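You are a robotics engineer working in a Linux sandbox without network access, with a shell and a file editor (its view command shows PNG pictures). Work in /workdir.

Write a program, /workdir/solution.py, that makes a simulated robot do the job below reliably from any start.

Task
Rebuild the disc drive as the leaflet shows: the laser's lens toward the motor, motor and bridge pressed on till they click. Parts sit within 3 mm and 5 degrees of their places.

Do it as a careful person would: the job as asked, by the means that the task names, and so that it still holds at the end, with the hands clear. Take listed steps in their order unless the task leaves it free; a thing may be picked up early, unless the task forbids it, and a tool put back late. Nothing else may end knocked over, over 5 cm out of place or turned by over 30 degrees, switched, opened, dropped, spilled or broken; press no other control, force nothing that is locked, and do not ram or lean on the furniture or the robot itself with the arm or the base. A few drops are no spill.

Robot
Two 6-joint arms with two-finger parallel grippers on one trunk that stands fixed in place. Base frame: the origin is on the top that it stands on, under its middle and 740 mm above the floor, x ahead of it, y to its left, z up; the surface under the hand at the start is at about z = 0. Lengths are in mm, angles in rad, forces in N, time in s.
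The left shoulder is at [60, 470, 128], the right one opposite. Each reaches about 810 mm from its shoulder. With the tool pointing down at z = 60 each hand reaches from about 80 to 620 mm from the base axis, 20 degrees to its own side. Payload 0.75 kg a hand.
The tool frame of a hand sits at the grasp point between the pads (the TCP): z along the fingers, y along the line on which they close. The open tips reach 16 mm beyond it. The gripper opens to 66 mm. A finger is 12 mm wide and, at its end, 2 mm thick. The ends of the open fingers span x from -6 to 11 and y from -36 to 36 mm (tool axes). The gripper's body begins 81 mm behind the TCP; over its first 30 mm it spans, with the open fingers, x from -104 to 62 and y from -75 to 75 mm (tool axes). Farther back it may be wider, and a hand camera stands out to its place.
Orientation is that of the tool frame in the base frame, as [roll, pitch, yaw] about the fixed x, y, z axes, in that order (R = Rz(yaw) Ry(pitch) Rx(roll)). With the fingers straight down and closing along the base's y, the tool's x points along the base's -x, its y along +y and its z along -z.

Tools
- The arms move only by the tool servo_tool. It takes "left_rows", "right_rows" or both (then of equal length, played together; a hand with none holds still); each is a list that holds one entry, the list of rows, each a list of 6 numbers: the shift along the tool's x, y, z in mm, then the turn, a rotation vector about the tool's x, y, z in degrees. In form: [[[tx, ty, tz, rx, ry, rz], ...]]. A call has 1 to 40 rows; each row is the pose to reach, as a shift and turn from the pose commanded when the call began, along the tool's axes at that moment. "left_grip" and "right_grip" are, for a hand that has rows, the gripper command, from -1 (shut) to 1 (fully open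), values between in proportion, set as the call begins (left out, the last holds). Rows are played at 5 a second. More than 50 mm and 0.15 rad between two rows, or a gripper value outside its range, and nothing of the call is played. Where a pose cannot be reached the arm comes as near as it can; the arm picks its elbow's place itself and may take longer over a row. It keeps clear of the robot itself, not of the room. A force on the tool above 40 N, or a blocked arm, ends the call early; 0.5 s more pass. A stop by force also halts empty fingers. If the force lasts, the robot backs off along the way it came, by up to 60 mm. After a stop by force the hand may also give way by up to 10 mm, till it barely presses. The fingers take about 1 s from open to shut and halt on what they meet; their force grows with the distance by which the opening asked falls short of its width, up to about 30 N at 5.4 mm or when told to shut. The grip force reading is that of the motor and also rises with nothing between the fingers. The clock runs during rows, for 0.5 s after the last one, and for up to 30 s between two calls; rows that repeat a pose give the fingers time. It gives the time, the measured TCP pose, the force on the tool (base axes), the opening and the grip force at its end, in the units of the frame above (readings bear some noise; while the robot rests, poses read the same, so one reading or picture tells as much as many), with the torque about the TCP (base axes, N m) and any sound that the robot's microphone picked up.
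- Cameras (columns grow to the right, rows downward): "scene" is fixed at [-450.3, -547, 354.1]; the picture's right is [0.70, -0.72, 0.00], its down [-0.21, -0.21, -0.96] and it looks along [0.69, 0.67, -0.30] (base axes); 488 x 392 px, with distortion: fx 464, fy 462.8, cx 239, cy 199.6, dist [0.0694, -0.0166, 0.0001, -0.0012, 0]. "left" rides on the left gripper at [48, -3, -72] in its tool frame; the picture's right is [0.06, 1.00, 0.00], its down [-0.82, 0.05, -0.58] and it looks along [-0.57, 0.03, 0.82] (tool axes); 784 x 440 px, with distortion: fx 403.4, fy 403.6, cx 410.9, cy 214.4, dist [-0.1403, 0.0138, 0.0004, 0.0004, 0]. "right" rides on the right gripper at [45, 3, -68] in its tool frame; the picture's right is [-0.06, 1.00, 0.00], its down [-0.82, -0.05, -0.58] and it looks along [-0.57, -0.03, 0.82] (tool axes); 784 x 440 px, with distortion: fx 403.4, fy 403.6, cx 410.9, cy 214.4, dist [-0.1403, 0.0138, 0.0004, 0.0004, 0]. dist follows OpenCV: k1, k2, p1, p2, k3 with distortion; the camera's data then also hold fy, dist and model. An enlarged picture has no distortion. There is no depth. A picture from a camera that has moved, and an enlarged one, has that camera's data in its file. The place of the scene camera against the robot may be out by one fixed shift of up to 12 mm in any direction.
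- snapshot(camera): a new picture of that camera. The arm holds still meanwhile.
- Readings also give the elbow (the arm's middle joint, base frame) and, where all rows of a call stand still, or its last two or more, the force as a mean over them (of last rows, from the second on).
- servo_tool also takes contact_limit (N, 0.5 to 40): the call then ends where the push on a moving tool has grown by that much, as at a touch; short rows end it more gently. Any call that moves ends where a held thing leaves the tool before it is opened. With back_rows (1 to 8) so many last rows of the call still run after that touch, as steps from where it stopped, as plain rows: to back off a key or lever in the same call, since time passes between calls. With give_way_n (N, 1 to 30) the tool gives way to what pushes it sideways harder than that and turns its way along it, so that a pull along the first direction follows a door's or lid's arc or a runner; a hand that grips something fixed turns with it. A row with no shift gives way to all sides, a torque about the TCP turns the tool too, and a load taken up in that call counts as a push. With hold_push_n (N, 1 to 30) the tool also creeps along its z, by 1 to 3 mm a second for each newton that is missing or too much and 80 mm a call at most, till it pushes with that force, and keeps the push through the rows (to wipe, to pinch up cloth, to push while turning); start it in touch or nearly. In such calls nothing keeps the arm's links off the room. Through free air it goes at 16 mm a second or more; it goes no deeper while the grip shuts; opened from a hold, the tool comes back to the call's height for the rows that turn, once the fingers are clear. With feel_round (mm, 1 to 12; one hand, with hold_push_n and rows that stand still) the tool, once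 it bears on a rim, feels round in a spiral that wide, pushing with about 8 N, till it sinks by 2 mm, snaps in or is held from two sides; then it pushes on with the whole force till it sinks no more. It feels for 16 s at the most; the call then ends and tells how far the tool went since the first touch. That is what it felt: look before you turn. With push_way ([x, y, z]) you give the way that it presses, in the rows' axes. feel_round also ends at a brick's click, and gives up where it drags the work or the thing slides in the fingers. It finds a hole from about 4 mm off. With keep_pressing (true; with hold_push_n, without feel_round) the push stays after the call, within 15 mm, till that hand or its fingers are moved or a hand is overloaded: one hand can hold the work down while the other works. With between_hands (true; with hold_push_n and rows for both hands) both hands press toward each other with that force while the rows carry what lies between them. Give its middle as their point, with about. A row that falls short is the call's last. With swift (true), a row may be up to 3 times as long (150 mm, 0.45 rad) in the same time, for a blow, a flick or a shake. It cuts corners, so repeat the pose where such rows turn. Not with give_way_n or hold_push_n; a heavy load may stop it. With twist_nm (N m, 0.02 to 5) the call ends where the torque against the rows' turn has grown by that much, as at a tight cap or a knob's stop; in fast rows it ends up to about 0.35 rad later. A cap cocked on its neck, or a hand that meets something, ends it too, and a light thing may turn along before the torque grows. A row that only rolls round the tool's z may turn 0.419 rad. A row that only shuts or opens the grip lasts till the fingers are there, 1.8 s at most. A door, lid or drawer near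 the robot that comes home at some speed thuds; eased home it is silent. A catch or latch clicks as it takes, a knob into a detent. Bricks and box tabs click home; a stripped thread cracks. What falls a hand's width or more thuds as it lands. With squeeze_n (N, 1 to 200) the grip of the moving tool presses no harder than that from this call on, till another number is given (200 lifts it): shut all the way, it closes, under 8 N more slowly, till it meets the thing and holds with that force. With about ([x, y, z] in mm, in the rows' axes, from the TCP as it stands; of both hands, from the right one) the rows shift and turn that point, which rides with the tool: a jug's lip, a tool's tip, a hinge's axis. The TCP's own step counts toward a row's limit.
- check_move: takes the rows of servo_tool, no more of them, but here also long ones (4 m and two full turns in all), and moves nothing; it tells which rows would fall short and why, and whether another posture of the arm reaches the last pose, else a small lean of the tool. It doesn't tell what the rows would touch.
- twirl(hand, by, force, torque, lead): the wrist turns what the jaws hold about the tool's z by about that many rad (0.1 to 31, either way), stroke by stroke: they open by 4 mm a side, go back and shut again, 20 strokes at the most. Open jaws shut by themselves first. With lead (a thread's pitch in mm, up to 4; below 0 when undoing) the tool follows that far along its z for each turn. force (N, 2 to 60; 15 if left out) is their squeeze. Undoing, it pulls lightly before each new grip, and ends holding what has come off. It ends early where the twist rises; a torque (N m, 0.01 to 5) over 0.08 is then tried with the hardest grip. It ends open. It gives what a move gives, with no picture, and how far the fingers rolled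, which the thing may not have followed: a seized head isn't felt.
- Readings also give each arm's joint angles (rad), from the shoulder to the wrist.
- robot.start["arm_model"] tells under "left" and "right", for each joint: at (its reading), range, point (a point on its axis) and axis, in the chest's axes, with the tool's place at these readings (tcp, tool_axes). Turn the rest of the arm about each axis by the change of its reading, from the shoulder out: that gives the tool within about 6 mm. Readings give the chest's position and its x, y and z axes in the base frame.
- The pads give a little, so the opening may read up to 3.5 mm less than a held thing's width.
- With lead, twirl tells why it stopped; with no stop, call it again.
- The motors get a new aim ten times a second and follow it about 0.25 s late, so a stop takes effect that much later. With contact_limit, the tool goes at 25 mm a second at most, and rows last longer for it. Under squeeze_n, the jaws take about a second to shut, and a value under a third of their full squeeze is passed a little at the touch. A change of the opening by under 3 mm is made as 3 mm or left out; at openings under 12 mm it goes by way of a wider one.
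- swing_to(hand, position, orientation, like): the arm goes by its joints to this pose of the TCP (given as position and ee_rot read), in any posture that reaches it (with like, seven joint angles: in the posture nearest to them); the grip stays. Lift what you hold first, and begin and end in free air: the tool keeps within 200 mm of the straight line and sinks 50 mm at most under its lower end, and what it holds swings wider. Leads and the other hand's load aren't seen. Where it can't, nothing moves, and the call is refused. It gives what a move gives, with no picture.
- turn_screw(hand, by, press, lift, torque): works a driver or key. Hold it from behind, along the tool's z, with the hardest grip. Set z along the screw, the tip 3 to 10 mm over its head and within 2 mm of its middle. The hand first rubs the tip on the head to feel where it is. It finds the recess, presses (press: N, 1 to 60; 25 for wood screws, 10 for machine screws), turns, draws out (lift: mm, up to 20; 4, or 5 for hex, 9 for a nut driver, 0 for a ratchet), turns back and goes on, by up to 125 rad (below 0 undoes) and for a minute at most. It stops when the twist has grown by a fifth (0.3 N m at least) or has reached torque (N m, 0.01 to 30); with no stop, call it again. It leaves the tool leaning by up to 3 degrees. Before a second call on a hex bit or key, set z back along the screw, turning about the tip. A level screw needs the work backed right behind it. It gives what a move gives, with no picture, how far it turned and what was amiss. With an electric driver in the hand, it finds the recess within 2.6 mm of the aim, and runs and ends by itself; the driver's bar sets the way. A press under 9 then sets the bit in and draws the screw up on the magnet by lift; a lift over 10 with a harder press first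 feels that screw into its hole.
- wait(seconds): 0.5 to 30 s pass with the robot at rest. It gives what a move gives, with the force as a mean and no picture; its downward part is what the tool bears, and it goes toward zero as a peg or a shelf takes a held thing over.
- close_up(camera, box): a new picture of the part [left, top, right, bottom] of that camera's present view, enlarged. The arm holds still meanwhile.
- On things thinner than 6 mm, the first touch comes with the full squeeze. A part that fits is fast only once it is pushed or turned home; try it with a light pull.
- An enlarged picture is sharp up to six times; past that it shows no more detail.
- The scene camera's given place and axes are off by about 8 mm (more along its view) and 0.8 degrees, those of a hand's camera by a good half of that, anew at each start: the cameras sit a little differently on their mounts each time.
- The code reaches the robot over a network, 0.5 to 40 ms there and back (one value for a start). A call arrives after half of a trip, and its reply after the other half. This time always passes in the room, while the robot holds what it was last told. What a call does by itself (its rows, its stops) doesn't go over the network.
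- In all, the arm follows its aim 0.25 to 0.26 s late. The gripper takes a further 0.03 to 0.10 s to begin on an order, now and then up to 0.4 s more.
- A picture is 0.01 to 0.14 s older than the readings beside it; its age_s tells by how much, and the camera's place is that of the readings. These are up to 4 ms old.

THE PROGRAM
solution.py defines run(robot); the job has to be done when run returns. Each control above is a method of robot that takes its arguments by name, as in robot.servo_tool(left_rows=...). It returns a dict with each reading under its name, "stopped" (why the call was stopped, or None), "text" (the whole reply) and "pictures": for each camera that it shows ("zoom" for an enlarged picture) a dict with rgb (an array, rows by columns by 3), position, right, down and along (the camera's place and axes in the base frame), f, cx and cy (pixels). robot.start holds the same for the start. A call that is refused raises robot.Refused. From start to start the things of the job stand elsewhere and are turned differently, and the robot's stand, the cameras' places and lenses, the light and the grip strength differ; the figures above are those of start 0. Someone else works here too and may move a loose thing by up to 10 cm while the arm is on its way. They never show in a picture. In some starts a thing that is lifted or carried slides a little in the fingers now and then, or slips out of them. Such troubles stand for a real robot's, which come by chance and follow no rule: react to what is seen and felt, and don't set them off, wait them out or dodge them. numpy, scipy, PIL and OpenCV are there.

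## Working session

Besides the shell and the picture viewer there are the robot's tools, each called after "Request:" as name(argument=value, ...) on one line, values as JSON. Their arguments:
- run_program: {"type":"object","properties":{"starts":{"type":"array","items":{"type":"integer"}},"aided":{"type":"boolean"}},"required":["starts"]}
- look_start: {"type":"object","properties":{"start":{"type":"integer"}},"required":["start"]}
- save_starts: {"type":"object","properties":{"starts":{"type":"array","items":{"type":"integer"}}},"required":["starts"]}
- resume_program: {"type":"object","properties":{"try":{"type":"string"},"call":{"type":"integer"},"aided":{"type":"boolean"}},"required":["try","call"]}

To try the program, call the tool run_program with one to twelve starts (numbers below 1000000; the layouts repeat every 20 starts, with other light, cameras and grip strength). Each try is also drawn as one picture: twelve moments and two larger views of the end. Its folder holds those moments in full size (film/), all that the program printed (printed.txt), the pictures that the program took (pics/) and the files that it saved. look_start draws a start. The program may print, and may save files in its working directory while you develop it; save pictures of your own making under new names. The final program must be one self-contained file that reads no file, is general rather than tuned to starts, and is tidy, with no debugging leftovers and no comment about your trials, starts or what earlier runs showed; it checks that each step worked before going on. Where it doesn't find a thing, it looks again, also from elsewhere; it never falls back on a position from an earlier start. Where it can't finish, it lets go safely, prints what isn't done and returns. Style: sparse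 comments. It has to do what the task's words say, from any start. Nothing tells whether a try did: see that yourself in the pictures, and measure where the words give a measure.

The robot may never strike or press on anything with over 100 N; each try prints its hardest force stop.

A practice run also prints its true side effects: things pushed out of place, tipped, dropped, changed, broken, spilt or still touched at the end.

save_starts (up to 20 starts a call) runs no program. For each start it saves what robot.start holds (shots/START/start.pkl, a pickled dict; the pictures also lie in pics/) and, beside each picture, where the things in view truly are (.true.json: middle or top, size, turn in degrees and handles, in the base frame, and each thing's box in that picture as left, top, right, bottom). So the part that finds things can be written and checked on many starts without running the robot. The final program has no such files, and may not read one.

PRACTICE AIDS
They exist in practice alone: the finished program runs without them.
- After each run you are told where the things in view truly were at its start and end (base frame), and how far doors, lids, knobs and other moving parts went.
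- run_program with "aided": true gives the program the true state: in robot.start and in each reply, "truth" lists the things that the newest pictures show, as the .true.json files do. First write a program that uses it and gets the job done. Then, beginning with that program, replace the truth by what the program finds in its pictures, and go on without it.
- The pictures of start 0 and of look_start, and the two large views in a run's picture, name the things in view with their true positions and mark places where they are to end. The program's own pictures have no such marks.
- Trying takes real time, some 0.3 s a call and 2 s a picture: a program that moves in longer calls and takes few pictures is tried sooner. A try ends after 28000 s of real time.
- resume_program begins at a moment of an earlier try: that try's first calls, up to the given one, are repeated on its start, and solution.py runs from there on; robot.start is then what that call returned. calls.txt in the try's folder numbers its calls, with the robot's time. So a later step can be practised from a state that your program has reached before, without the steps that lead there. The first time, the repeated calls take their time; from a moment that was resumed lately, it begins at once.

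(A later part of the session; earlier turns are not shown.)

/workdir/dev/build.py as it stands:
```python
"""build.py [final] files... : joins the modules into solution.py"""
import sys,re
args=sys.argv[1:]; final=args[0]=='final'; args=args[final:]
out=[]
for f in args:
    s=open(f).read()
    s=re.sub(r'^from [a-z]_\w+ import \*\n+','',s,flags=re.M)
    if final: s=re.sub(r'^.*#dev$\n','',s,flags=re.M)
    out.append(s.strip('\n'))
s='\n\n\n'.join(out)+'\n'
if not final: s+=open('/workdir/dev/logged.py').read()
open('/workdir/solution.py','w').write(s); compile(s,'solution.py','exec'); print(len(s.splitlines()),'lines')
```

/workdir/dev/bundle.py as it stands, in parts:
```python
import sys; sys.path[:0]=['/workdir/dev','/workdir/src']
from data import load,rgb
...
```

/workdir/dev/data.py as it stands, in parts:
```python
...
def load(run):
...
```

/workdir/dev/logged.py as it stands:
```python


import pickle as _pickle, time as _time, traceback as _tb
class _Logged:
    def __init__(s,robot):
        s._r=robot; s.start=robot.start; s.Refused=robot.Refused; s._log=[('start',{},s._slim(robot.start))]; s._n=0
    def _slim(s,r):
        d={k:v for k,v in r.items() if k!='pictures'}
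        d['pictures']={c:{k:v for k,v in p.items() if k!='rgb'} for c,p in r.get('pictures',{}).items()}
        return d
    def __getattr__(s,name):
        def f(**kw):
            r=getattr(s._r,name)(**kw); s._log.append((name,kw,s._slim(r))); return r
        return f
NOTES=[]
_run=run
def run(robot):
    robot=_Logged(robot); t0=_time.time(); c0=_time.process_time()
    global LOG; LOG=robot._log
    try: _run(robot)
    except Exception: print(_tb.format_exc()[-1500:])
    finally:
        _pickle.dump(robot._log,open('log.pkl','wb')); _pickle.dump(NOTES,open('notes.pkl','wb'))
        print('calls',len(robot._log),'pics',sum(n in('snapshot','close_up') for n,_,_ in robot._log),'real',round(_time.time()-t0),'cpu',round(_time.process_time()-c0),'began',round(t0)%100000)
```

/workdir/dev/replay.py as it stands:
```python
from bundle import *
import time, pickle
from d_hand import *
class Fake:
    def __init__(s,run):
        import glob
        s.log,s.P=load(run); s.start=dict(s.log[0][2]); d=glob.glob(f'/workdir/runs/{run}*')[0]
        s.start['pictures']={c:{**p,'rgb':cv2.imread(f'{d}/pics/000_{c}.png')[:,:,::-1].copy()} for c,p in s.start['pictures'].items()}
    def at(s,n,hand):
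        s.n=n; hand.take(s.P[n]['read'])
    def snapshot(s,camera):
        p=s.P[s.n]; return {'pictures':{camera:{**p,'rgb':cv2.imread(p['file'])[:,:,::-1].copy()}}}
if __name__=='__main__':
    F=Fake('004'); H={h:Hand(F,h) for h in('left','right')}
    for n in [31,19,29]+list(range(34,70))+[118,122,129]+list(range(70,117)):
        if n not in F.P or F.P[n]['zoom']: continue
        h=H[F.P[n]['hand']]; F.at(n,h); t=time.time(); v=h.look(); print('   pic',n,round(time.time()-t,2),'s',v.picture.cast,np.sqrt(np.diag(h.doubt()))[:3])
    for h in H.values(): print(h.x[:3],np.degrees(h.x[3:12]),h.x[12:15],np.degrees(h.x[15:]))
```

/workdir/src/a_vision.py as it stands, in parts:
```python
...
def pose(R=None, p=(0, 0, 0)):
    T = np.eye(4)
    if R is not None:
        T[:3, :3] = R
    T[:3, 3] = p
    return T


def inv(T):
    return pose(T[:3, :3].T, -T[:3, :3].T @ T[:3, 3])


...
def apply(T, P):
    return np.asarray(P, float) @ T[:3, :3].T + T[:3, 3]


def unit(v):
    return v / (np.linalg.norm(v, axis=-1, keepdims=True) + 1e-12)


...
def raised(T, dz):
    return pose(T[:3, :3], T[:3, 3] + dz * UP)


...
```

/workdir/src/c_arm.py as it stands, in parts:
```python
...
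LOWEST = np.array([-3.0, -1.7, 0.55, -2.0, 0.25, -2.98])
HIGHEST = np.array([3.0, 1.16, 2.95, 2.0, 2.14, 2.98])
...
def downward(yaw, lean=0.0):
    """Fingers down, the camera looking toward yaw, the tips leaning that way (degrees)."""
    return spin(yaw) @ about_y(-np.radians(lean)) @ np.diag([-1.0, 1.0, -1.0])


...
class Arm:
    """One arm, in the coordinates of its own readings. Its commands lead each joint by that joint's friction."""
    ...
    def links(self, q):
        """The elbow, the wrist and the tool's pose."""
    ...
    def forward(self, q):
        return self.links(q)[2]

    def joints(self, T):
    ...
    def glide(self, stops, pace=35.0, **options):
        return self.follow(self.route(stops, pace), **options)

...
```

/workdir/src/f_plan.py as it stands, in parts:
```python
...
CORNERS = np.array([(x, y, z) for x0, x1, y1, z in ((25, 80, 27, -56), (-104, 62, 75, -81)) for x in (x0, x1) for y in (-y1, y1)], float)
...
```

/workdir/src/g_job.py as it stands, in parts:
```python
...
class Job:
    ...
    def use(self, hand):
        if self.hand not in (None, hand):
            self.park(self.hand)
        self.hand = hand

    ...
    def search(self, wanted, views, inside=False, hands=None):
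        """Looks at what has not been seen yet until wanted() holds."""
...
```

```bash
cd /workdir; cat dev/t_chk.py; cat dev/rp.py; cat dev/cm.py; python3 - <<'E'
import pickle,collections,re
d=pickle.load(open('runs/011_start4/notes.pkl','rb'))
print(len(d))
c=collections.Counter(re.sub(r'[-\d.]+','#',t)[:200] for _,t in d)
for k,v in c.most_common(12): print(v,k)
E
```

```text
from c_arm import *
def run(robot):
    a=Arm(robot,'right'); a.glide([pose(downward(40),(260,-330,150))])
    rng=np.random.default_rng(0); out=[]
    for k in range(420):
        if k%3<2: r,t=rng.uniform(110,230),rng.uniform(0.2,2.2); p=(60+r*np.cos(t),-470+r*np.sin(t),rng.choice([20,30,60]))
        else: r,t=rng.uniform(90,200),rng.uniform(-2.2,0.3); p=(r*np.cos(t),r*np.sin(t),rng.choice([20,30,60]))
        T=pose(downward(rng.uniform(0,360),rng.choice([0,0,12,-12,24,-24])),p); q=a.joints(T)
        if (q<LOWEST).any() or (q>HIGHEST).any(): continue
        way=[a.forward(a.q+(a.joints(raised(T,130))-a.q)*f) for f in (.25,.5,.75,1)]+[raised(T,60),T]
        back=inv(a.command); rows=[np.r_[(back@S)[:3,3],np.degrees(Rotation.from_matrix((back@S)[:3,:3]).as_rotvec())].round(3).tolist() for S in way]
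        try: txt=robot.check_move(right_rows=[rows])['text']
        except robot.Refused as e: txt='REFUSED '+str(e)
        NOTES.append((T,txt))
    print(len(NOTES)); print(*[t[:260] for _,t in NOTES[:4]],sep='\n')
"""replays the Hands of a job run; gives views by call number"""
from bundle import *
import pickle,glob,time
from g_job import *
import d_hand,e_world,os
def quiet():
    d_hand.note=lambda *a:None; e_world.note=d_hand.note
def views(run):
    """views as saved by the run itself"""
    log,P=load(run); d=glob.glob(f'/workdir/runs/{run}*')[0]; N=pickle.load(open(d+'/notes.pkl','rb'))
    return log,{p['call']:p for p in P.values()},N
class Fake:
    def __init__(s,run):
        s.log,s.P,s.N=views(run); s.start=dict(s.log[0][2]); d=glob.glob(f'/workdir/runs/{run}*')[0]
        s.start['pictures']={c:{**p,'rgb':cv2.imread(f'{d}/pics/000_{c}.png')[:,:,::-1].copy()} for c,p in s.start['pictures'].items()}
    def snapshot(s,camera):
        p=s.P[s.n]; return {'pictures':{camera:{**p,'rgb':cv2.imread(p['file'])[:,:,::-1].copy()}}}
def replay(run,calls,side=None):
    F=Fake(run); H={h:Hand(F,h) for h in('left','right')}; out={}
    for n in sorted(F.P):
        if n>max(calls): break
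        h=H[F.P[n]['hand']]
        if side and h.side!=side: continue
        if n in calls or len(h.sightings)<6:
            F.n=n; h.take(F.P[n]['read']); v=h.look(); v.mount=h.mount; v.opening=h.opening
            if n in calls: out[n]=v
    return out,F
"""cm.py RUN cols scale [x0,y0,x1,y1] calls... : pictures by call number"""
import sys; sys.path.insert(0,'/workdir/dev')
from data import *
from mont import mont
run,cols,scale=sys.argv[1],int(sys.argv[2]),float(sys.argv[3]); a=sys.argv[4:]
box=list(map(int,a.pop(0).split(','))) if ',' in a[0] else [0,0,784,440]
log,P=load(run); C={p['call']:p for p in P.values()}; ims=[]
for n in a:
    im=cv2.imread(C[int(n)]['file'])[box[1]:box[3],box[0]:box[2]]
    im=cv2.resize((255*(im/255.)**0.8).astype(np.uint8),None,fx=scale,fy=scale,interpolation=cv2.INTER_CUBIC if scale>1 else cv2.INTER_AREA)
    cv2.putText(im,n,(5,20),0,0.6,(0,255,255),2); ims.append(im)
mont(ims,cols,'/workdir/view/a.png')
400
240 every row is in reach
52 right hand would fall short: row # (row #: the arm would meet the robot's body; short by # mm and # rad; no clear posture reaches the last pose from here; it does with the tool turned by [#, #, #] rad
37 right hand would fall short: row #, # (row #: the arm would meet the robot's body; short by # mm and # rad; no clear posture reaches the last pose from here)
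22 right hand would fall short: row #, #, # (row #: joint # at its end (# is at the shoulder); short by # mm and # rad; another posture of the arm reaches the last pose)
21 right hand would fall short: row # (row #: the arm would meet the robot's body; short by # mm and # rad; no clear posture reaches the last pose from here)
7 right hand would fall short: row #, #, # (row #: joint # at its end (# is at the shoulder); short by # mm and # rad; no clear posture reaches the last pose from here; it does with the tool turned by [
6 right hand would fall short: row #, # (row #: the arm would meet the robot's body; short by # mm and # rad; no clear posture reaches the last pose from here; it does with the tool turned by [#, #, #] 
5 right hand would fall short: row #, #, # (row #: joint # at its end (# is at the shoulder); short by # mm and # rad; no clear posture reaches the last pose from here)
4 right hand would fall short: row #, #, # (row #: the arm would meet the robot's body; short by # mm and # rad; no clear posture reaches the last pose from here; it does with the tool turned by [#, #, 
4 right hand would fall short: row #, #, # (row #: the arm would meet the robot's body; short by # mm and # rad; another posture of the arm reaches the last pose)
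1 right hand would fall short: row #, # (row #: the arm would meet the robot's body; short by # mm and # rad; another posture of the arm reaches the last pose)
1 right hand would fall short: row #, #, #, # (row #: joint # at its end (# is at the shoulder); short by # mm and # rad; no clear posture reaches the last pose from here; it does with the tool turned b
```

```bash
cd /workdir; cat > dev/t_self.py <<'E'
import sys; sys.path[:0]=['/workdir/src','/workdir/dev']
import pickle,re
from g_job import *
d=pickle.load(open('/workdir/runs/011_start4/notes.pkl','rb'))
class A(Arm):
    def __init__(s): s.shoulder=np.array([60,-470,128.])
a=A()
rows=[]
for T,t in d:
    m=re.search(r'row ([\d, ]+) \(row (\d): ([^;]*); short by ([\d.]+) mm and ([\d.]+)',t)
    if m is None: rows.append((T,0,0)); continue
    bad=[int(x) for x in m.group(1).split(',')]
    if min(bad)<5: continue
    if 'body' not in m.group(3): continue
    rows.append((T,len(bad),float(m.group(4))))
import matplotlib; matplotlib.use('Agg'); import matplotlib.pyplot as plt
fig,ax=plt.subplots(1,2,figsize=(13,7))
for T,b,s in rows:
    c='g' if b==0 else 'orange' if b==1 else 'r'
    p=T[:3,3]; e=apply(T,[-104,0,-95]); 
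    ax[0].plot([p[0],p[0]-15*T[0,0]],[p[1],p[1]-15*T[1,0]],c=c); ax[0].plot(p[0],p[1],'.',c=c)
    w=apply(T,[0,0,-200]); ax[1].plot(w[0],w[1],'.',c=c)
for x in ax: x.set_aspect('equal'); x.plot([0,60],[0,-470],'k+'); x.grid()
plt.tight_layout(); plt.savefig('/workdir/view/a.png',dpi=80)
pickle.dump(rows,open('/workdir/dev/self.pkl','wb'))
print(len(rows))
for T,t in d[:30]:
    if 'short' in t: print(T[:3,3].round(),t[:130])
E
python3 dev/t_self.py
```

```text
Traceback (most recent call last):
  File "/workdir/dev/t_self.py", line 16, in <module>
    import matplotlib; matplotlib.use('Agg'); import matplotlib.pyplot as plt
    ^^^^^^^^^^^^^^^^^
ModuleNotFoundError: No module named 'matplotlib'
```

View /workdir/view/a.png

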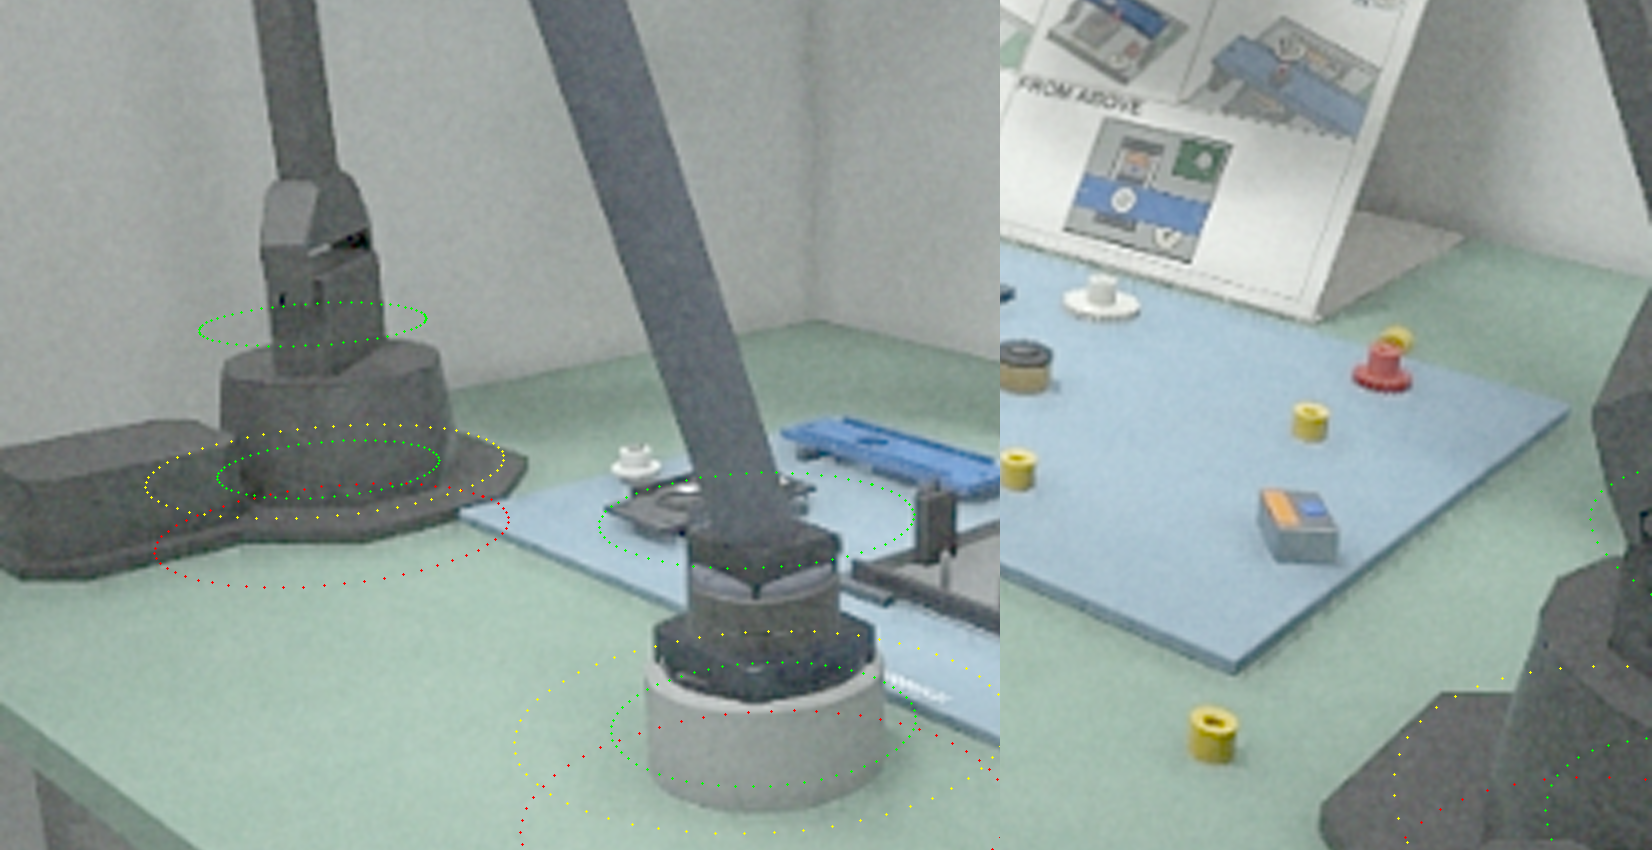

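```bash
cd /workdir; python3 - <<'E'
s=open('dev/t_self.py').read()
i=s.index('import matplotlib'); j=s.index("pickle.dump")
s=s[:i]+'''im=np.full((1100,1300,3),255,np.uint8)
def px(p,k): return (int(k*650+330-0+ (p[0]-60)*1.5),int(1100-(p[1]+560)*1.6))
for T,b,s in rows:
    c=(0,160,0) if b==0 else (0,140,255) if b==1 else (0,0,255)
    p=T[:3,3]; cv2.circle(im,px(p,0),3,c,-1); cv2.line(im,px(p,0),px(p-12*T[:3,0],0),c,1)
    w=apply(T,[0,0,-200]); cv2.circle(im,px(w,1),3,c,-1); cv2.line(im,px(w,1),px(w-12*T[:3,0],1),c,1)
for k in (0,1):
    for p in((0,0),(60,-470)): cv2.drawMarker(im,px(p,k),(0,0,0))
cv2.imwrite('/workdir/view/a.png',im)
'''+s[j:]
open('dev/t_self.py','w').write(s)
E
python3 dev/t_self.py
```

```text
357
[ -31. -284.   30.] right hand would fall short: row 4, 5, 6 (row 4: joint 6 at its end (1 is at the shoulder); short by 10.0 mm and 0.681 rad; anothe
[-29. -88.  20.] right hand would fall short: row 4, 5, 6 (row 4: the arm would meet the robot's body; short by 29.0 mm and 1.414 rad; no clear pos
[133.   3.  20.] right hand would fall short: row 4, 5, 6 (row 4: joint 6 at its end (1 is at the shoulder); short by 15.0 mm and 0.698 rad; anothe
[  64. -324.   60.] right hand would fall short: row 6 (row 6: the arm would meet the robot's body; short by 39.0 mm and 0.0 rad; no clear posture rea
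[ -23. -330.   20.] right hand would fall short: row 6 (row 6: the arm would meet the robot's body; short by 33.0 mm and 0.0 rad; no clear posture rea
[  49. -347.   60.] right hand would fall short: row 6 (row 6: the arm would meet the robot's body; short by 48.0 mm and 0.0 rad; no clear posture rea
[ 192. -367.   60.] right hand would fall short: row 6 (row 6: the arm would meet the robot's body; short by 14.0 mm and 0.0 rad; no clear posture rea
[  49. -356.   20.] right hand would fall short: row 5, 6 (row 5: the arm would meet the robot's body; short by 28.0 mm and 0.0 rad; no clear posture 
[ 134. -338.   60.] right hand would fall short: row 6 (row 6: the arm would meet the robot's body; short by 19.0 mm and 0.0 rad; no clear posture rea
[ 169. -381.   20.] right hand would fall short: row 5, 6 (row 5: the arm would meet the robot's body; short by 19.0 mm and 0.0 rad; no clear posture 
```

View /workdir/view/a.png

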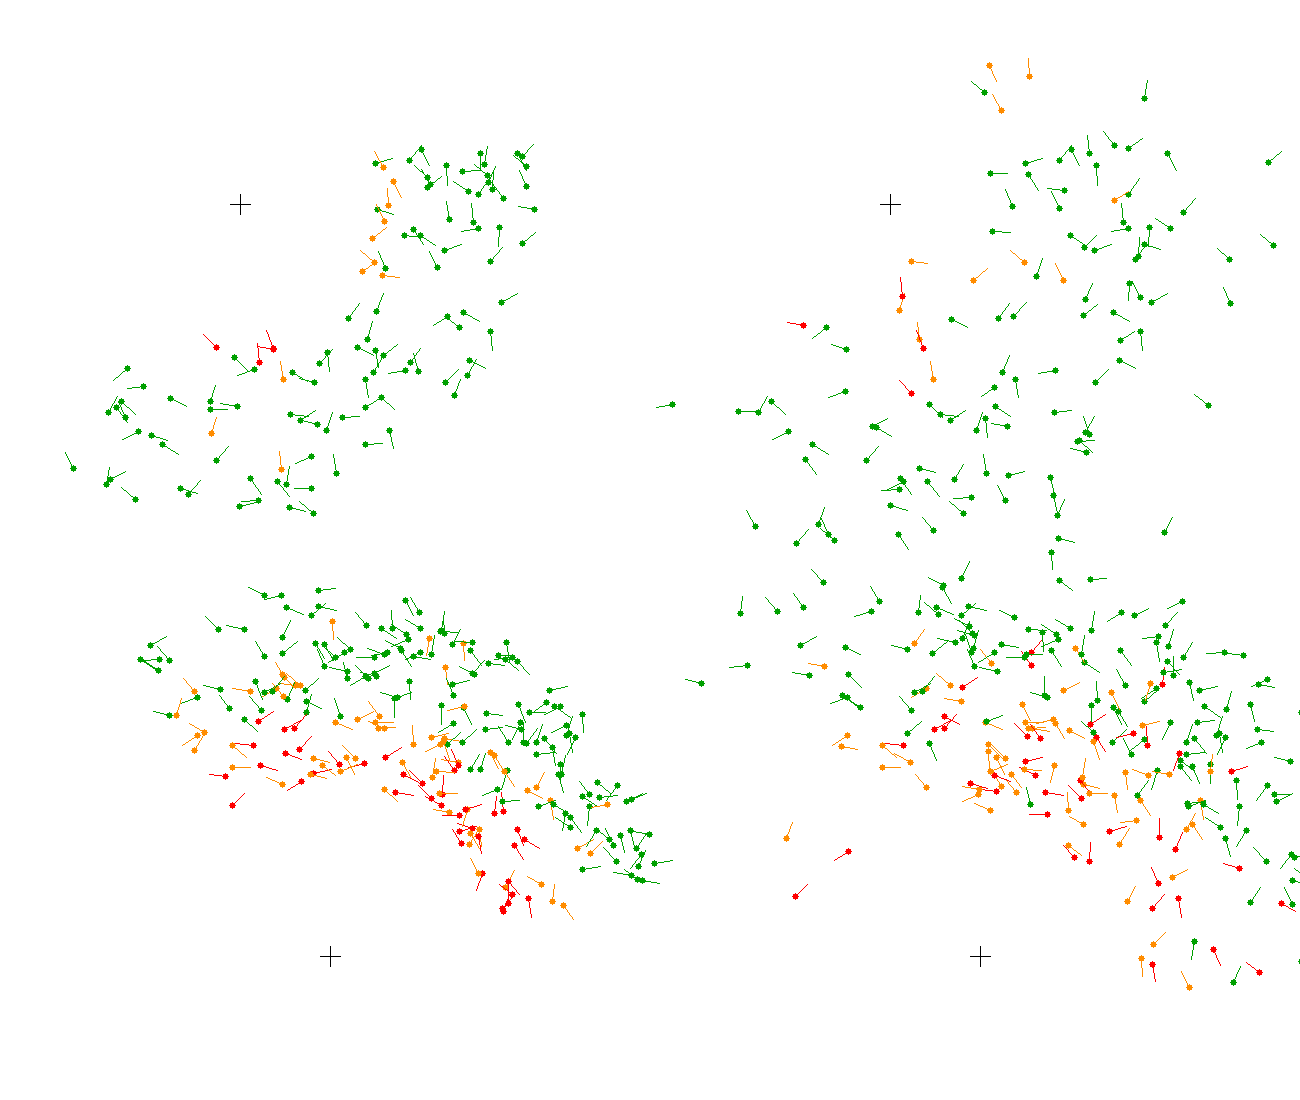

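```bash
cd /workdir; cat > dev/t_self2.py <<'E'
import sys; sys.path[:0]=['/workdir/src','/workdir/dev']
import pickle,re
from g_job import *
from scipy.optimize import minimize
rows=pickle.load(open('/workdir/dev/self.pkl','rb'))
class A(Arm):
    def __init__(s): s.shoulder=np.array([60,-470,128.])
a=A()
data=[]
for T,b,s in rows:
    data.append((T,b>0)); data.append((raised(T,60),b>1))
bad=np.array([b for _,b in data]); Ts=np.array([T for T,_ in data]); E=np.array([a.links(a.joints(T))[0] for T in Ts])
def seg(P,A,B):
    d=B-A; t=np.clip(((P-A)*d).sum(-1)/(d*d).sum(-1),0,1); return np.linalg.norm(P-A-t[...,None]*d,axis=-1)
def room(x):
    S=np.array([[0,0,0,x[0]],[x[1],0,x[2],x[3]],[x[4],0,x[5],x[6]],[0,x[7],x[8],x[9]],[0,-x[7],x[8],x[9]],[0,0,-190,x[10]]])
    P=np.einsum('nij,kj->nki',Ts[:,:3,:3],S[:,:3])+Ts[:,None,:3,3]
    sh=a.shoulder
    d1=seg(P,sh*[1,1,0],sh*[1,1,0]+[0,0,x[11]])-x[12]
    d2=seg(P,sh,E[:,None])-x[13]
    d3=seg(P,np.zeros(3),np.array([0,0,400.]))-x[14]
    return (np.minimum(np.minimum(d1,d2),d3)-S[:,3]).min(1)
x0=np.array([35,-70,-105,40,45,-85,35,50,-100,30,40,60,100,45,60.])
def f(x):
    r=room(x); return np.logaddexp(0,np.where(bad,r,-r)/4).sum()+((x-x0)**2).sum()/30**2
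res=minimize(f,x0,method='Powell'); x=res.x; r=room(x)
print(x.round(),res.fun, 'bad with room',np.sort(r[bad])[-14:].round(), 'good without',np.sort(r[~bad])[:14].round())
for k in np.flatnonzero(bad&(r>4)): print(Ts[k][:3,3].round(),Ts[k][:3,0].round(2),Ts[k][:3,2].round(2),r[k].round())
E
python3 dev/t_self2.py
```

```text
[  28.  -61. -103.   31.   23.  -73.   38.   36.  -40.   36.   19.   28.
  115.   48.   27.] 87.60964406532042 bad with room [ 3.  3.  3.  5.  5.  7.  8.  8.  8.  8. 11. 12. 12. 13.] good without [-17.  -6.  -6.  -6.  -5.  -4.  -4.  -3.  -2.  -2.  -1.  -1.  -1.  -1.]
[ 169. -381.   80.] [-0.14 -0.9   0.41] [-0.06 -0.4  -0.91] 8.0
[ 149. -274.   30.] [-0.09  0.91  0.41] [-0.04  0.4  -0.91] 11.0
[ 97. -11.  20.] [ 0.45 -0.87 -0.21] [-0.1   0.18 -0.98] 13.0
[   7. -305.   60.] [ 0.97 -0.15 -0.21] [-0.21  0.03 -0.98] 5.0
[  27. -166.   20.] [ 0.09 -0.91  0.41] [ 0.04 -0.4  -0.91] 12.0
[-16. -89.  60.] [ 0.71 -0.68 -0.21] [-0.15  0.14 -0.98] 8.0
[-16. -89. 120.] [ 0.71 -0.68 -0.21] [-0.15  0.14 -0.98] 8.0
[ 190. -397.   80.] [-0.8   0.44  0.41] [-0.36  0.2  -0.91] 7.0
[  13. -323.   90.] [-0.84 -0.5   0.21] [-0.18 -0.11 -0.98] 8.0
[  36. -328.   90.] [-0.69 -0.73  0.  ] [ 0.  0. -1.] 5.0
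[ 81. -42.  30.] [-0.77 -0.5   0.41] [-0.34 -0.22 -0.91] 12.0
```

```bash
cd /workdir; cat dev/t_plan.py; cat dev/data.py | head -40; python3 - <<'E'
import json,glob,numpy as np
f=sorted(glob.glob('/workdir/shots/0/pics/*.true.json'))[0]
print(open(f).read()[:700])
E
```

```text
from replay import *
from g_job import *
import glob,json,sys
import d_hand
NAMES={'rubber damper':DAMPER,'laser deck':DECK,'laser block':LASER,'large gear':LARGE_GEAR,'small gear':SMALL_GEAR,'disc clamp':CLAMP,'spindle motor':MOTOR,'clamp bridge':BRIDGE}
def truth(n):
    T={}
    for f in glob.glob(f'/workdir/shots/{n}/pics/*.true.json'):
        for t in json.load(open(f))['things']: T[(t['name'],tuple(t['centre']))]=t
    return list(T.values())
for n in map(int,sys.argv[1:]):
    class R: start=pickle.load(open(f'/workdir/shots/{n}/start.pkl','rb'))
    J=Job(R); tr=truth(n); c=np.array([t for t in tr if t['name']=='drive chassis'][0]['centre'])*[1,1,0]
    ly=[t for t in tr if t['name']=='drive leaflet'][0]['centre'][1]-c[1]
    J.world.leaflet_ys=np.arange(ly-210,ly+211,15)
    for h in J.hands: h.x[:3]=c
    for t in tr:
        k=NAMES.get(t['name'])
        if k:
            Rm=spin(t['yaw']+90)@about_y(np.radians(t['tilt']))
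            J.world.things.append(Thing(k,pose(Rm,np.array(t['centre'])-c-Rm@k.shape.centre),0.7))
    J.hand=J.hands[1]; print('start',n,c)
    for s in J.seats:
        th=J.loose(s.kind)
        if not th: continue
        th=th[0]; t0=time.time(); print(' ',s.kind.name,th.T[:3,3].round(),round(tilt(th.T)),end=' ')
        try:
            p=J.plan(th,s); J.hand=p.hand; place=p.goal@inv(th.T)@p.pick
            print('      place',place[:3,2].round(2),place[:3,0].round(2),'q',p.hand.posture(place),'%.1fs'%(time.time()-t0))
        except Trouble as e: print(e)
        th.T,th.seat=s.T,s
import pickle,glob,json,cv2,numpy as np,os
from scipy.spatial.transform import Rotation as Rot
def load(run):
    d=glob.glob(f'/workdir/runs/{run}*')[0]
    log=pickle.load(open(d+'/log.pkl','rb'))
    files=sorted(glob.glob(d+'/pics/*.png'))
    files=[f for f in files if not os.path.basename(f).startswith('000_')]
    out={}; last=log[0][2]; k=0; cam=None
    for i,(name,kw,r) in enumerate(log):
        if 'left_position' in r: last=r
        if name in('snapshot','close_up'):
            f=files[k]; k+=1
            p=dict(list(r['pictures'].values())[0]); p['file']=f; p['hand']=kw['camera']; p['read']=last; p['call']=i; p['zoom']=name=='close_up'
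            out[int(os.path.basename(f).split('_')[0])]=p
    return log,out
def rgb(p):
    if 'rgb' not in p: p['rgb']=cv2.imread(p['file'])[:,:,::-1].copy()
    return p['rgb']
def Tof(p):
    T=np.eye(4); T[:3,:3]=Rot.from_matrix(np.array([p['right'],p['down'],p['along']]).T).as_matrix(); T[:3,3]=p['position']; return T
def Kof(p):
    return np.array([[p['f'],0,p['cx']],[0,p.get('fy',p['f']),p['cy']],[0,0,1.]]),np.array(p.get('dist',np.zeros(5)),float)
def rectify(p,T,z,x0,x1,y0,y1,s):
    K,D=Kof(p)
    xs=np.arange(x1,x0,-1/s); ys=np.arange(y1,y0,-1/s)
    X,Y=np.meshgrid(xs,ys,indexing='ij')
    P=np.stack([X,Y,np.full_like(X,z)],-1).reshape(-1,3)
    Pc=(P-T[:3,3])@T[:3,:3]
    uv=cv2.projectPoints(Pc,np.zeros(3),np.zeros(3),K,D)[0].reshape(*X.shape,2).astype(np.float32)
    im=cv2.remap(rgb(p)[:,:,::-1],uv[...,0],uv[...,1],cv2.INTER_CUBIC)
    for x in range(int(np.ceil(x0/10))*10,int(x1)+1,10):
        v=int((x1-x)*s); cv2.line(im,(0,v),(12,v),(0,255,255),1); cv2.putText(im,str(x),(14,v+4),0,0.35,(0,0,255),1)
        for y in range(int(np.ceil(y0/10))*10,int(y1)+1,10): cv2.circle(im,(int((y1-y)*s),v),1,(0,0,255),-1)
    for y in range(int(np.ceil(y0/10))*10,int(y1)+1,10):
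        u=int((y1-y)*s); cv2.line(im,(u,0),(u,12),(0,255,255),1); cv2.putText(im,str(y),(u-10,24),0,0.35,(0,0,255),1)
    return im
def pnp(p,P,uv):
    K,D=Kof(p); T0=np.linalg.inv(Tof(p))
    ok,r,t=cv2.solvePnP(np.array(P,float),np.array(uv,float),K,D,flags=cv2.SOLVEPNP_SQPNP)
    ok,r,t=cv2.solvePnP(np.array(P,float),np.array(uv,float),K,D,r,t,True)
{"time_s": 0.0, "things": [{"name": "rubber damper", "centre": [259.0, -247.0, 14.0], "size": [14.0, 14.0, 12.0], "yaw": 83.0, "tilt": 0, "foot_top_z": [8.0, 20.0]}, {"name": "rubber damper", "centre": [389.0, -226.0, 7.0], "size": [14.0, 14.0, 12.0], "yaw": -83.0, "tilt": 90, "foot_top_z": [-3.0, 16.0], "box": [18, 133, 34, 148]}, {"name": "rubber damper", "centre": [132.0, -186.0, 14.0], "size": [14.0, 14.0, 12.0], "yaw": 75.0, "tilt": 0, "foot_top_z": [8.0, 20.0]}, {"name": "rubber damper", "centre": [32.0, -327.0, 6.0], "size": [14.0, 14.0, 12.0], "yaw": -173.0, "tilt": 0, "foot_top_z": [0.0, 12.0]}, {"name": "laser deck", "centre": [175.0, 258.0, 22.0], "size": [56.0, 112.0, 11.0], "yaw
```

```bash
cd /workdir; python3 - <<'E'
import json,glob,numpy as np
for n in range(20):
    T={}
    for f in glob.glob(f'/workdir/shots/{n}/pics/*.true.json'):
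        for t in json.load(open(f))['things']: T[(t['name'],tuple(t['centre']))]=t
    c=[t for t in T.values() if t['name']=='drive chassis'][0]['centre']
    out=[]
    for t in T.values():
        if t['name'] in('drive chassis','laser deck','clamp bridge','drive leaflet') or t['size'][0]>60: continue
        p=np.array(t['centre']); d=np.hypot(p[0]-60,abs(p[1])-470); m=np.hypot(*p[:2])
        out.append('%s(%d,%d,%d)%s%s'%(t['name'].split()[0][0]+t['name'].split()[1][0],*p,'t%d'%t['tilt'] if t['tilt']>3 else '',' !%d'%d if d<190 else ' M%d'%m if m<150 else ''))
    print(n,c[:2],len(out),' '.join(out))
E
```

```text
0 [225.0, 28.0] 9 rd(259,-247,14) rd(389,-226,7)t90 rd(132,-186,14) rd(32,-327,6) !145 lb(164,-288,16) lg(324,-106,17) sg(335,-244,17) dc(182,341,19) !177 sm(217,-131,18)Traceback (most recent call last):
  File "<stdin>", line 9, in <module>
KeyError: 'size'
```

```bash
cd /workdir; python3 - <<'E'
import json,glob,numpy as np
for n in range(20):
    T={}
    for f in glob.glob(f'/workdir/shots/{n}/pics/*.true.json'):
        for t in json.load(open(f))['things']:
            if 'centre' in t: T[(t['name'],tuple(t['centre']))]=t
    c=[t for t in T.values() if t['name']=='drive chassis'][0]['centre']
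    out=[]
    for t in T.values():
        if t['name'] in('drive chassis','laser deck','clamp bridge','drive leaflet') or t.get('size',[99])[0]>60: continue
        p=np.array(t['centre']); d=np.hypot(p[0]-60,abs(p[1])-470); m=np.hypot(*p[:2])
        out.append('%s(%d,%d,%d)%s%s'%(t['name'].split()[0][0]+t['name'].split()[1][0],*p,'t%d'%t['tilt'] if t['tilt']>3 else '',' !%d'%d if d<190 else ' M%d'%m if m<150 else ''))
    print(n,c[:2],len(out),' '.join(out))
E
```

```text
0 [225.0, 28.0] 9 rd(259,-247,14) rd(389,-226,7)t90 rd(132,-186,14) rd(32,-327,6) !145 lb(164,-288,16) lg(324,-106,17) sg(335,-244,17) dc(182,341,19) !177 sm(217,-131,18)
1 [225.0, 28.0] 9 rd(367,-207,14) rd(112,-148,14) rd(135,-212,14) rd(65,-306,6) !164 lb(196,-259,16) lg(272,-102,17) sg(334,-279,17) dc(217,-164,19) sm(320,-225,18)
2 [225.0, 28.0] 9 rd(277,-227,14) rd(279,-299,14) rd(34,-181,6) rd(94,-266,14) lb(209,-131,16) lg(311,-167,17) sg(272,-264,17) dc(220,153,19) sm(318,-220,18)
3 [275.0, -22.0] 9 rd(237,-231,14) rd(441,-252,7)t90 rd(73,-256,6) rd(165,-306,14) lb(370,-347,16) lg(292,-171,17) sg(305,-359,17) dc(170,148,19) sm(294,-288,18)
4 [275.0, -22.0] 9 rd(225,-153,14) rd(162,-194,14) rd(146,-275,14) rd(175,-350,14) !166 lb(265,-316,16) lg(356,-222,17) sg(412,-321,17) dc(200,145,19) sm(149,-156,18)
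5 [225.0, 28.0] 9 rd(206,-180,14) rd(355,-267,14) rd(96,-231,14) rd(38,-242,6) lb(315,-291,16) lg(352,36,17) sg(136,-107,17) dc(98,159,19) sm(88,-132,18)
6 [225.0, 28.0] 9 rd(155,-293,14) rd(351,-257,14) rd(114,-202,14) rd(80,-351,6) !120 lb(159,-253,16) lg(333,61,17) sg(257,-296,17) dc(214,157,19) sm(126,174,18)
7 [225.0, 28.0] 9 rd(370,-240,14) rd(160,-295,14) rd(103,-204,14) rd(115,-301,14) !177 lb(69,-131,14)t21 M148 lg(329,-154,17) sg(336,-245,17) dc(373,309,19) sm(299,-320,15)t33
8 [325.0, 28.0] 8 rd(312,-309,14) rd(166,-106,6) rd(69,-216,6) lb(427,-293,16) lg(430,-179,17) sg(323,-243,17) dc(302,332,19) sm(366,-255,18)
9 [325.0, -22.0] 9 rd(198,-214,14) rd(356,-303,14) rd(218,-247,14) rd(200,-379,6) !166 lb(432,-300,16) lg(439,64,17) sg(333,-339,17) dc(472,231,19) sm(262,-146,18)
10 [275.0, -22.0] 9 rd(222,-248,14) rd(220,-213,14) rd(147,-270,14) rd(176,-361,14) !159 lb(356,-374,12)t27 lg(385,-117,17) sg(292,-303,17) dc(127,200,19) sm(299,-381,13)t88
11 [225.0, 28.0] 9 rd(303,-231,14) rd(176,-134,14) rd(-4,-182,6) rd(27,-257,6) lb(369,-200,16) lg(284,-170,17) sg(172,-210,17) dc(206,199,19) sm(220,-206,18)
12 [275.0, -22.0] 9 rd(324,-247,14) rd(305,-374,7)t90 rd(128,-260,14) rd(157,-308,14) !188 lb(343,-285,16) lg(383,-153,17) sg(270,-289,17) dc(261,287,19) sm(394,-257,18)
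13 [275.0, -22.0] 9 rd(251,-202,14) rd(133,-168,14) rd(169,-234,14) rd(150,-322,14) !173 lb(224,-352,16) lg(410,-110,17) sg(321,-318,17) dc(174,148,19) sm(443,-285,13)t88
14 [225.0, 28.0] 9 rd(164,147,14) rd(188,-283,14) rd(114,-217,14) rd(99,-260,14) lb(374,-268,16) lg(357,-107,17) sg(217,-140,17) dc(81,237,19) sm(229,-265,18)
15 [275.0, -22.0] 9 rd(175,-205,14) rd(270,-253,14) rd(102,-236,6) rd(169,-297,14) lb(117,-168,13)t21 lg(389,-53,17) sg(432,-319,14)t38 dc(267,98,19) sm(330,-339,18)
16 [275.0, -22.0] 9 rd(136,-193,14) rd(178,-157,14) rd(127,-267,14) rd(116,-347,6) !135 lb(306,-312,16) lg(277,-191,17) sg(251,-309,17) dc(152,132,19) sm(364,-319,18)
17 [275.0, -22.0] 9 rd(221,-225,14) rd(400,-245,14) rd(61,-258,6) rd(101,-286,6) !188 lb(254,-290,16) lg(332,-214,17) sg(320,-307,17) dc(198,142,19) sm(394,-294,18)
18 [275.0, -22.0] 8 rd(364,-360,14) rd(226,-377,7)t90 rd(192,-235,14) rd(182,-353,14) !169 lb(306,-293,16) lg(315,-228,17) sg(270,-369,13)t38 dc(294,275,19)
19 [325.0, 28.0] 9 rd(256,-208,14) rd(299,-170,14) rd(147,-227,6) rd(196,-326,6) lb(457,-293,16) lg(441,37,17) sg(283,-257,17) dc(307,166,19) sm(363,-223,18)
```

```bash
cd /workdir; cat >> dev/t_self2.py <<'E'
print()
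for T,b,s in rows:
    p=T[:3,3]; o=p[:2]-[60,-470]; r=np.hypot(*o); o/=r
    if r<150 and p[2]<40: print('r %d z %d x.out %.2f z.out %.2f'%(r,p[2],T[:2,0]@o,T[:2,2]@o),'bad',b,s)
E
python3 dev/t_self2.py | sed -n '/^$/,$p' | sort -k8 -n
```

```text
r 149 z 30 x.out -0.91 z.out -0.40 bad 0 0
r 128 z 20 x.out -0.80 z.out -0.36 bad 2 22.0
r 114 z 30 x.out 0.69 z.out -0.31 bad 2 13.0
r 141 z 20 x.out -0.68 z.out -0.30 bad 2 19.0
r 130 z 30 x.out -0.58 z.out -0.26 bad 2 17.0
r 127 z 20 x.out 0.53 z.out -0.24 bad 2 25.0
r 124 z 30 x.out 0.49 z.out -0.22 bad 2 13.0
r 148 z 20 x.out -0.48 z.out -0.21 bad 2 17.0
r 122 z 20 x.out 0.37 z.out -0.16 bad 2 28.0
r 129 z 20 x.out -0.71 z.out -0.15 bad 2 23.0
r 118 z 20 x.out -0.56 z.out -0.12 bad 2 23.0
r 142 z 20 x.out -0.28 z.out -0.12 bad 2 20.0
r 146 z 20 x.out -0.53 z.out -0.11 bad 2 20.0
r 148 z 30 x.out -0.53 z.out -0.11 bad 1 29.0
r 123 z 20 x.out -0.27 z.out -0.06 bad 2 23.0
r 124 z 30 x.out -0.24 z.out -0.05 bad 2 14.0
r 112 z 30 x.out -0.04 z.out -0.02 bad 2 10.0
r 114 z 20 x.out -0.08 z.out -0.02 bad 2 28.0
r 123 z 30 x.out 0.05 z.out -0.02 bad 2 19.0

r 111 z 20 x.out -0.22 z.out 0.00 bad 2 27.0
r 115 z 30 x.out -0.89 z.out 0.00 bad 2 13.0
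r 119 z 20 x.out -0.15 z.out 0.00 bad 2 26.0
r 119 z 30 x.out -0.82 z.out 0.00 bad 2 13.0
r 130 z 20 x.out -0.91 z.out 0.00 bad 1 46.0
r 137 z 20 x.out 0.12 z.out 0.00 bad 2 20.0
r 141 z 30 x.out -0.46 z.out 0.00 bad 2 16.0
r 144 z 30 x.out -0.25 z.out 0.00 bad 2 17.0
r 144 z 30 x.out -0.61 z.out 0.00 bad 2 4.0
r 145 z 20 x.out -0.30 z.out 0.00 bad 1 63.0
r 146 z 20 x.out 0.90 z.out 0.00 bad 1 27.0
r 140 z 30 x.out -0.07 z.out 0.03 bad 2 13.0
r 119 z 30 x.out 0.20 z.out 0.04 bad 2 12.0
r 146 z 30 x.out -0.11 z.out 0.05 bad 1 54.0
r 114 z 30 x.out -0.16 z.out 0.07 bad 2 20.0
r 147 z 20 x.out 0.16 z.out 0.07 bad 2 20.0
r 129 z 30 x.out 0.52 z.out 0.11 bad 2 17.0
r 127 z 20 x.out 0.59 z.out 0.12 bad 2 27.0
r 127 z 20 x.out -0.29 z.out 0.13 bad 2 23.0
r 123 z 30 x.out 0.67 z.out 0.14 bad 2 12.0
r 125 z 30 x.out -0.81 z.out 0.17 bad 2 12.0
r 124 z 30 x.out 0.40 z.out 0.18 bad 2 10.0
r 143 z 20 x.out -0.87 z.out 0.18 bad 1 48.0
r 146 z 20 x.out -0.46 z.out 0.20 bad 2 10.0
r 131 z 20 x.out -0.57 z.out 0.25 bad 2 29.0
r 120 z 30 x.out -0.62 z.out 0.28 bad 2 18.0
r 148 z 30 x.out 0.65 z.out 0.29 bad 1 49.0
```

```bash
cd /workdir; cat > dev/t_chk.py <<'E'
from c_arm import *
def run(robot):
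    a=Arm(robot,'right'); a.glide([pose(downward(60),(200,-250,130))],right_grip=28/33-1)
    for p in ((80,-351,4),(116,-347,4),(32,-327,4),(176,-361,12)):
      for yaw in range(0,360,20):
        for lean in (0,17,-17,31,-31,40,-40,50,-50):
          R=downward(yaw,lean); T=pose(R,np.array(p)+[0,0,5*np.sin(np.radians(abs(lean)))]-R@[2.8,0,16]); q=a.joints(T)
          if (q<LOWEST).any() or (q>HIGHEST).any(): continue
          out=unit(T[:2,3]-[60,-470])
          if T[:2,2]@out>0.1: continue
          S=raised(T@pose(p=(0,0,-60)),70)
          way=[a.forward(a.q+(a.joints(S)-a.q)*f) for f in (.25,.5,.75,1)]+[T@pose(p=(0,0,-45)),T]
          back=inv(a.command); rows=[np.r_[(back@S)[:3,3],np.degrees(Rotation.from_matrix((back@S)[:3,:3]).as_rotvec())].round(3).tolist() for S in way]
          try: txt=robot.check_move(right_rows=[rows])['text']
          except robot.Refused as e: txt='REFUSED '+str(e)
          NOTES.append((p,yaw,lean,T,txt))
    print(len(NOTES))
E
python3 dev/build.py src/a_vision.py src/c_arm.py dev/t_chk.py
```

```text
625 lines
```

Request:
run_program(starts=[4])

```text
start 4: the program ran to its end; ended at 5 s after 371 calls; force stops 0; side effects: none; picture: runs/012_start4/film.png
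truly, at the start (base frame, mm): rubber damper middle [225.0, -153.0, 14.0], turned 62.0 degrees; rubber damper middle [162.0, -194.0, 14.0], turned 1.0 degrees; rubber damper middle [146.0, -275.0, 14.0], turned -154.0 degrees; rubber damper middle [175.0, -350.0, 14.0], turned 138.0 degrees; laser deck middle [225.0, 208.0, 22.0], turned -90.0 degrees; laser block middle [265.0, -316.0, 16.0], turned 33.0 degrees; large gear middle [356.0, -222.0, 17.0], turned 100.0 degrees; small gear middle [412.0, -321.0, 17.0], turned -8.0 degrees; disc clamp middle [200.0, 145.0, 19.0], turned 66.0 degrees; spindle motor middle [149.0, -156.0, 18.0], turned -54.0 degrees; clamp bridge middle [360.0, 198.0, 22.0], turned -90.0 degrees; drive leaflet middle [541.0, -65.0, 133.0], turned -91.0 degrees; drive chassis middle [275.0, -22.0, 34.0], turned -90.0 degrees; drive board middle [275.0, -22.0, 8.0], turned -90.0 degrees; yellow cloth middle [349.0, -514.0, 26.0], its own corners [[350.0, -532.0, 1.0], [341.0, -408.0, 1.0], [327.0, -593.0, 15.0], [370.0, -627.0, 1.0]], 20% lying open
truly, at the end (base frame, mm): rubber damper middle [225.0, -153.0, 14.0], turned 62.0 degrees; rubber damper middle [162.0, -194.0, 14.0], turned 1.0 degrees; rubber damper middle [146.0, -275.0, 14.0], turned -154.0 degrees; rubber damper middle [175.0, -350.0, 14.0], turned 138.0 degrees; laser deck middle [225.0, 208.0, 22.0], turned -90.0 degrees; laser block middle [265.0, -316.0, 16.0], turned 33.0 degrees; large gear middle [356.0, -222.0, 17.0], turned 100.0 degrees; small gear middle [412.0, -321.0, 17.0], turned -8.0 degrees; disc clamp middle [200.0, 145.0, 19.0], turned 66.0 degrees; spindle motor middle [149.0, -156.0, 18.0], turned -54.0 degrees; clamp bridge middle [360.0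, 198.0, 22.0], turned -90.0 degrees; drive chassis middle [275.0, -22.0, 34.0], turned -90.0 degrees; drive board middle [275.0, -22.0, 8.0], turned -90.0 degrees; yellow cloth middle [349.0, -514.0, 26.0], its own corners [[350.0, -532.0, 1.0], [341.0, -408.0, 1.0], [327.0, -593.0, 15.0], [370.0, -627.0, 1.0]], 20% lying open; drive leaflet middle [541.0, -65.0, 133.0], turned -91.0 degrees
370
calls 372 pics 0 real 47 cpu 1 began 63643
```

```bash
cd /workdir; cat > dev/t_self3.py <<'E'
import sys; sys.path[:0]=['/workdir/src','/workdir/dev']
import pickle,re,collections
from g_job import *
d=pickle.load(open('/workdir/runs/012_start4/notes.pkl','rb'))
G=collections.defaultdict(dict)
for p,yaw,lean,T,t in d:
    m=re.search(r'row ([\d, ]+) \(row (\d): ([^;]*); short by ([\d.]+) mm and ([\d.]+)',t)
    low=apply(T,CORNERS)[:,2].min()
    s='ok' if m is None else ('J' if 'body' not in m.group(3) else 'r%s:%d'%(m.group(2),float(m.group(4))))
    G[p][yaw,lean]=s+('_' if low<8 else '')
for p,g in G.items():
    print(p,'toward base',np.degrees(np.arctan2(-470-p[1],60-p[0])).round()%360); print('   ',*['%8d'%l for l in (-50,-40,-31,-17,0,17,31,40,50)])
    for yaw in range(0,360,20):
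        r=[g.get((yaw,l),'.') for l in (-50,-40,-31,-17,0,17,31,40,50)]
        if any(x.startswith('ok') for x in r) or p[0]==80: print('%3d'%yaw,*['%8s'%x for x in r])
E
python3 dev/t_self3.py
```

```text
(80, -351, 4) toward base 260.0
         -50      -40      -31      -17        0       17       31       40       50
  0   r6:43_    r5:19    r5:23    r5:22    r5:36    r5:45    r5:49    r5:52   r5:59_
 20    r6:4_    r6:18    r6:32     r5:7    r5:32        .        .        .        .
 40      ok_       ok       ok    r6:34    r5:25        .        .        .        .
 60      ok_       ok       ok     r6:7    r5:17        .        .        .        .
 80      ok_       ok       ok       ok     r5:9        .        .        .        .
100      ok_       ok       ok    r6:16    r5:28        .        .        .        .
120      ok_       ok     r6:6    r6:40    r5:36        .        .        .        .
140    r6:4_    r6:15    r6:35    r5:21    r5:39        .        .        .        .
160   r6:44_    r5:26    r5:29    r5:32    r5:35    r5:33    r5:42    r5:47   r5:54_
180   r5:58_    r5:53    r5:48    r5:43    r5:34    r5:20    r5:19    r5:22   r5:16_
200        .        .        .        .    r5:31     r5:8    r6:37    r6:24    r6:7_
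220        .        .        .        .    r5:22    r6:38     r6:6       ok        .
240        .        .        .        .    r5:15    r6:16        .        .        .
260        .        .        .        .        .        .        .        .        .
280        .        .        .        .    r5:28    r6:21        .        .        .
300        .        .        .        .    r5:33    r6:48    r6:14       ok        .
320        .        .        .        .    r5:38    r5:19    r6:44    r6:27   r6:13_
340   r5:53_    r5:47    r5:42    r5:36    r5:35    r5:35    r5:33    r5:26    r5:4_
(116, -347, 4) toward base 246.0
         -50      -40      -31      -17        0       17       31       40       50
  0      ok_       ok    r6:21    r6:41     r5:9        .        .        .        .
 20      ok_       ok       ok    r6:21     r5:9        .        .        .        .
 40      ok_       ok       ok       ok     r5:4        .        .        .        .
 60      ok_       ok       ok       ok    r6:23        .        .        .        .
 80      ok_       ok       ok       ok       ok        .        .        .        .
100      ok_       ok       ok       ok    r6:31        .        .        .        .
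120      ok_       ok       ok       ok    r6:46        .        .        .        .
140      ok_    r6:11    r6:13    r6:18     r5:8    r5:27        .        .        .
180        .        .        .        .     r5:8    r6:42    r6:28    r6:13      ok_
200        .        .        .        .    r5:12    r6:28       ok       ok      ok_
220        .        .        .        .     r5:7       ok       ok        .        .
280        .        .        .        .    r6:39       ok       ok       ok        .
300        .        .        .        .     r5:7     r6:9       ok       ok      ok_
(32, -327, 4) toward base 281.0
         -50      -40      -31      -17        0       17       31       40       50
  0    r5:5_    r6:27    r6:42    r6:46    r6:46    r6:42    r6:25     r6:5      ok_
 40      ok_       ok       ok     r6:6     r5:7        .        .        .        .
 60      ok_       ok       ok       ok    r6:32        .        .        .        .
 80      ok_       ok       ok       ok       ok        .        .        .        .
100      ok_       ok       ok       ok       ok        .        .        .        .
120      ok_       ok       ok       ok    r6:25        .        .        .        .
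140      ok_       ok       ok       ok    r6:40        .        .        .        .
160      ok_       ok       ok    r6:17    r6:48        .        .        .        .
180      ok_     r6:7    r6:20    r6:37    r6:45    r6:44    r6:39    r6:35   r6:44_
200   r5:19_    r5:13    r5:13    r5:13     r5:7    r6:35     r6:7       ok    r6:6_
220        .        .        .        .     r5:8    r6:11       ok       ok      ok_
240        .        .        .        .    r6:44       ok       ok       ok      ok_
300        .        .        .        .    r6:32       ok        .        .        .
320        .        .        .        .     r5:4       ok       ok       ok      ok_
340        .        .        .        .     r5:6    r6:23       ok       ok      ok_
(176, -361, 12) toward base 223.0
         -50      -40      -31      -17        0       17       31       40       50
  0      ok_       ok       ok       ok    r6:13        .        .        .        .
 20      ok_       ok       ok       ok       ok        .        .        .        .
 40      ok_       ok       ok       ok       ok        .        .        .        .
 60      ok_       ok       ok       ok       ok        .        .        .        .
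 80      ok_       ok       ok       ok       ok        .        .        .        .
100      ok_       ok       ok       ok    r6:16        .        .        .        .
120      ok_       ok       ok       ok    r6:14    r6:25    r6:15        .        .
140   r6:15_    r6:18    r6:10       ok       ok       ok       ok       ok      ok_
160        .        .        .        .    r6:16       ok       ok       ok      ok_
180        .        .        .        .    r6:21       ok       ok       ok      ok_
200        .        .        .        .       ok       ok       ok        .        .
260        .        .        .        .     r6:6       ok       ok       ok      ok_
280        .        .        .        .    r6:21       ok       ok       ok      ok_
300        .    r6:26    r6:19    r6:27    r6:18       ok       ok       ok      ok_
320      ok_       ok       ok       ok       ok       ok     r6:6    r6:18   r6:21_
340      ok_       ok       ok       ok    r6:10        .        .        .        .
```

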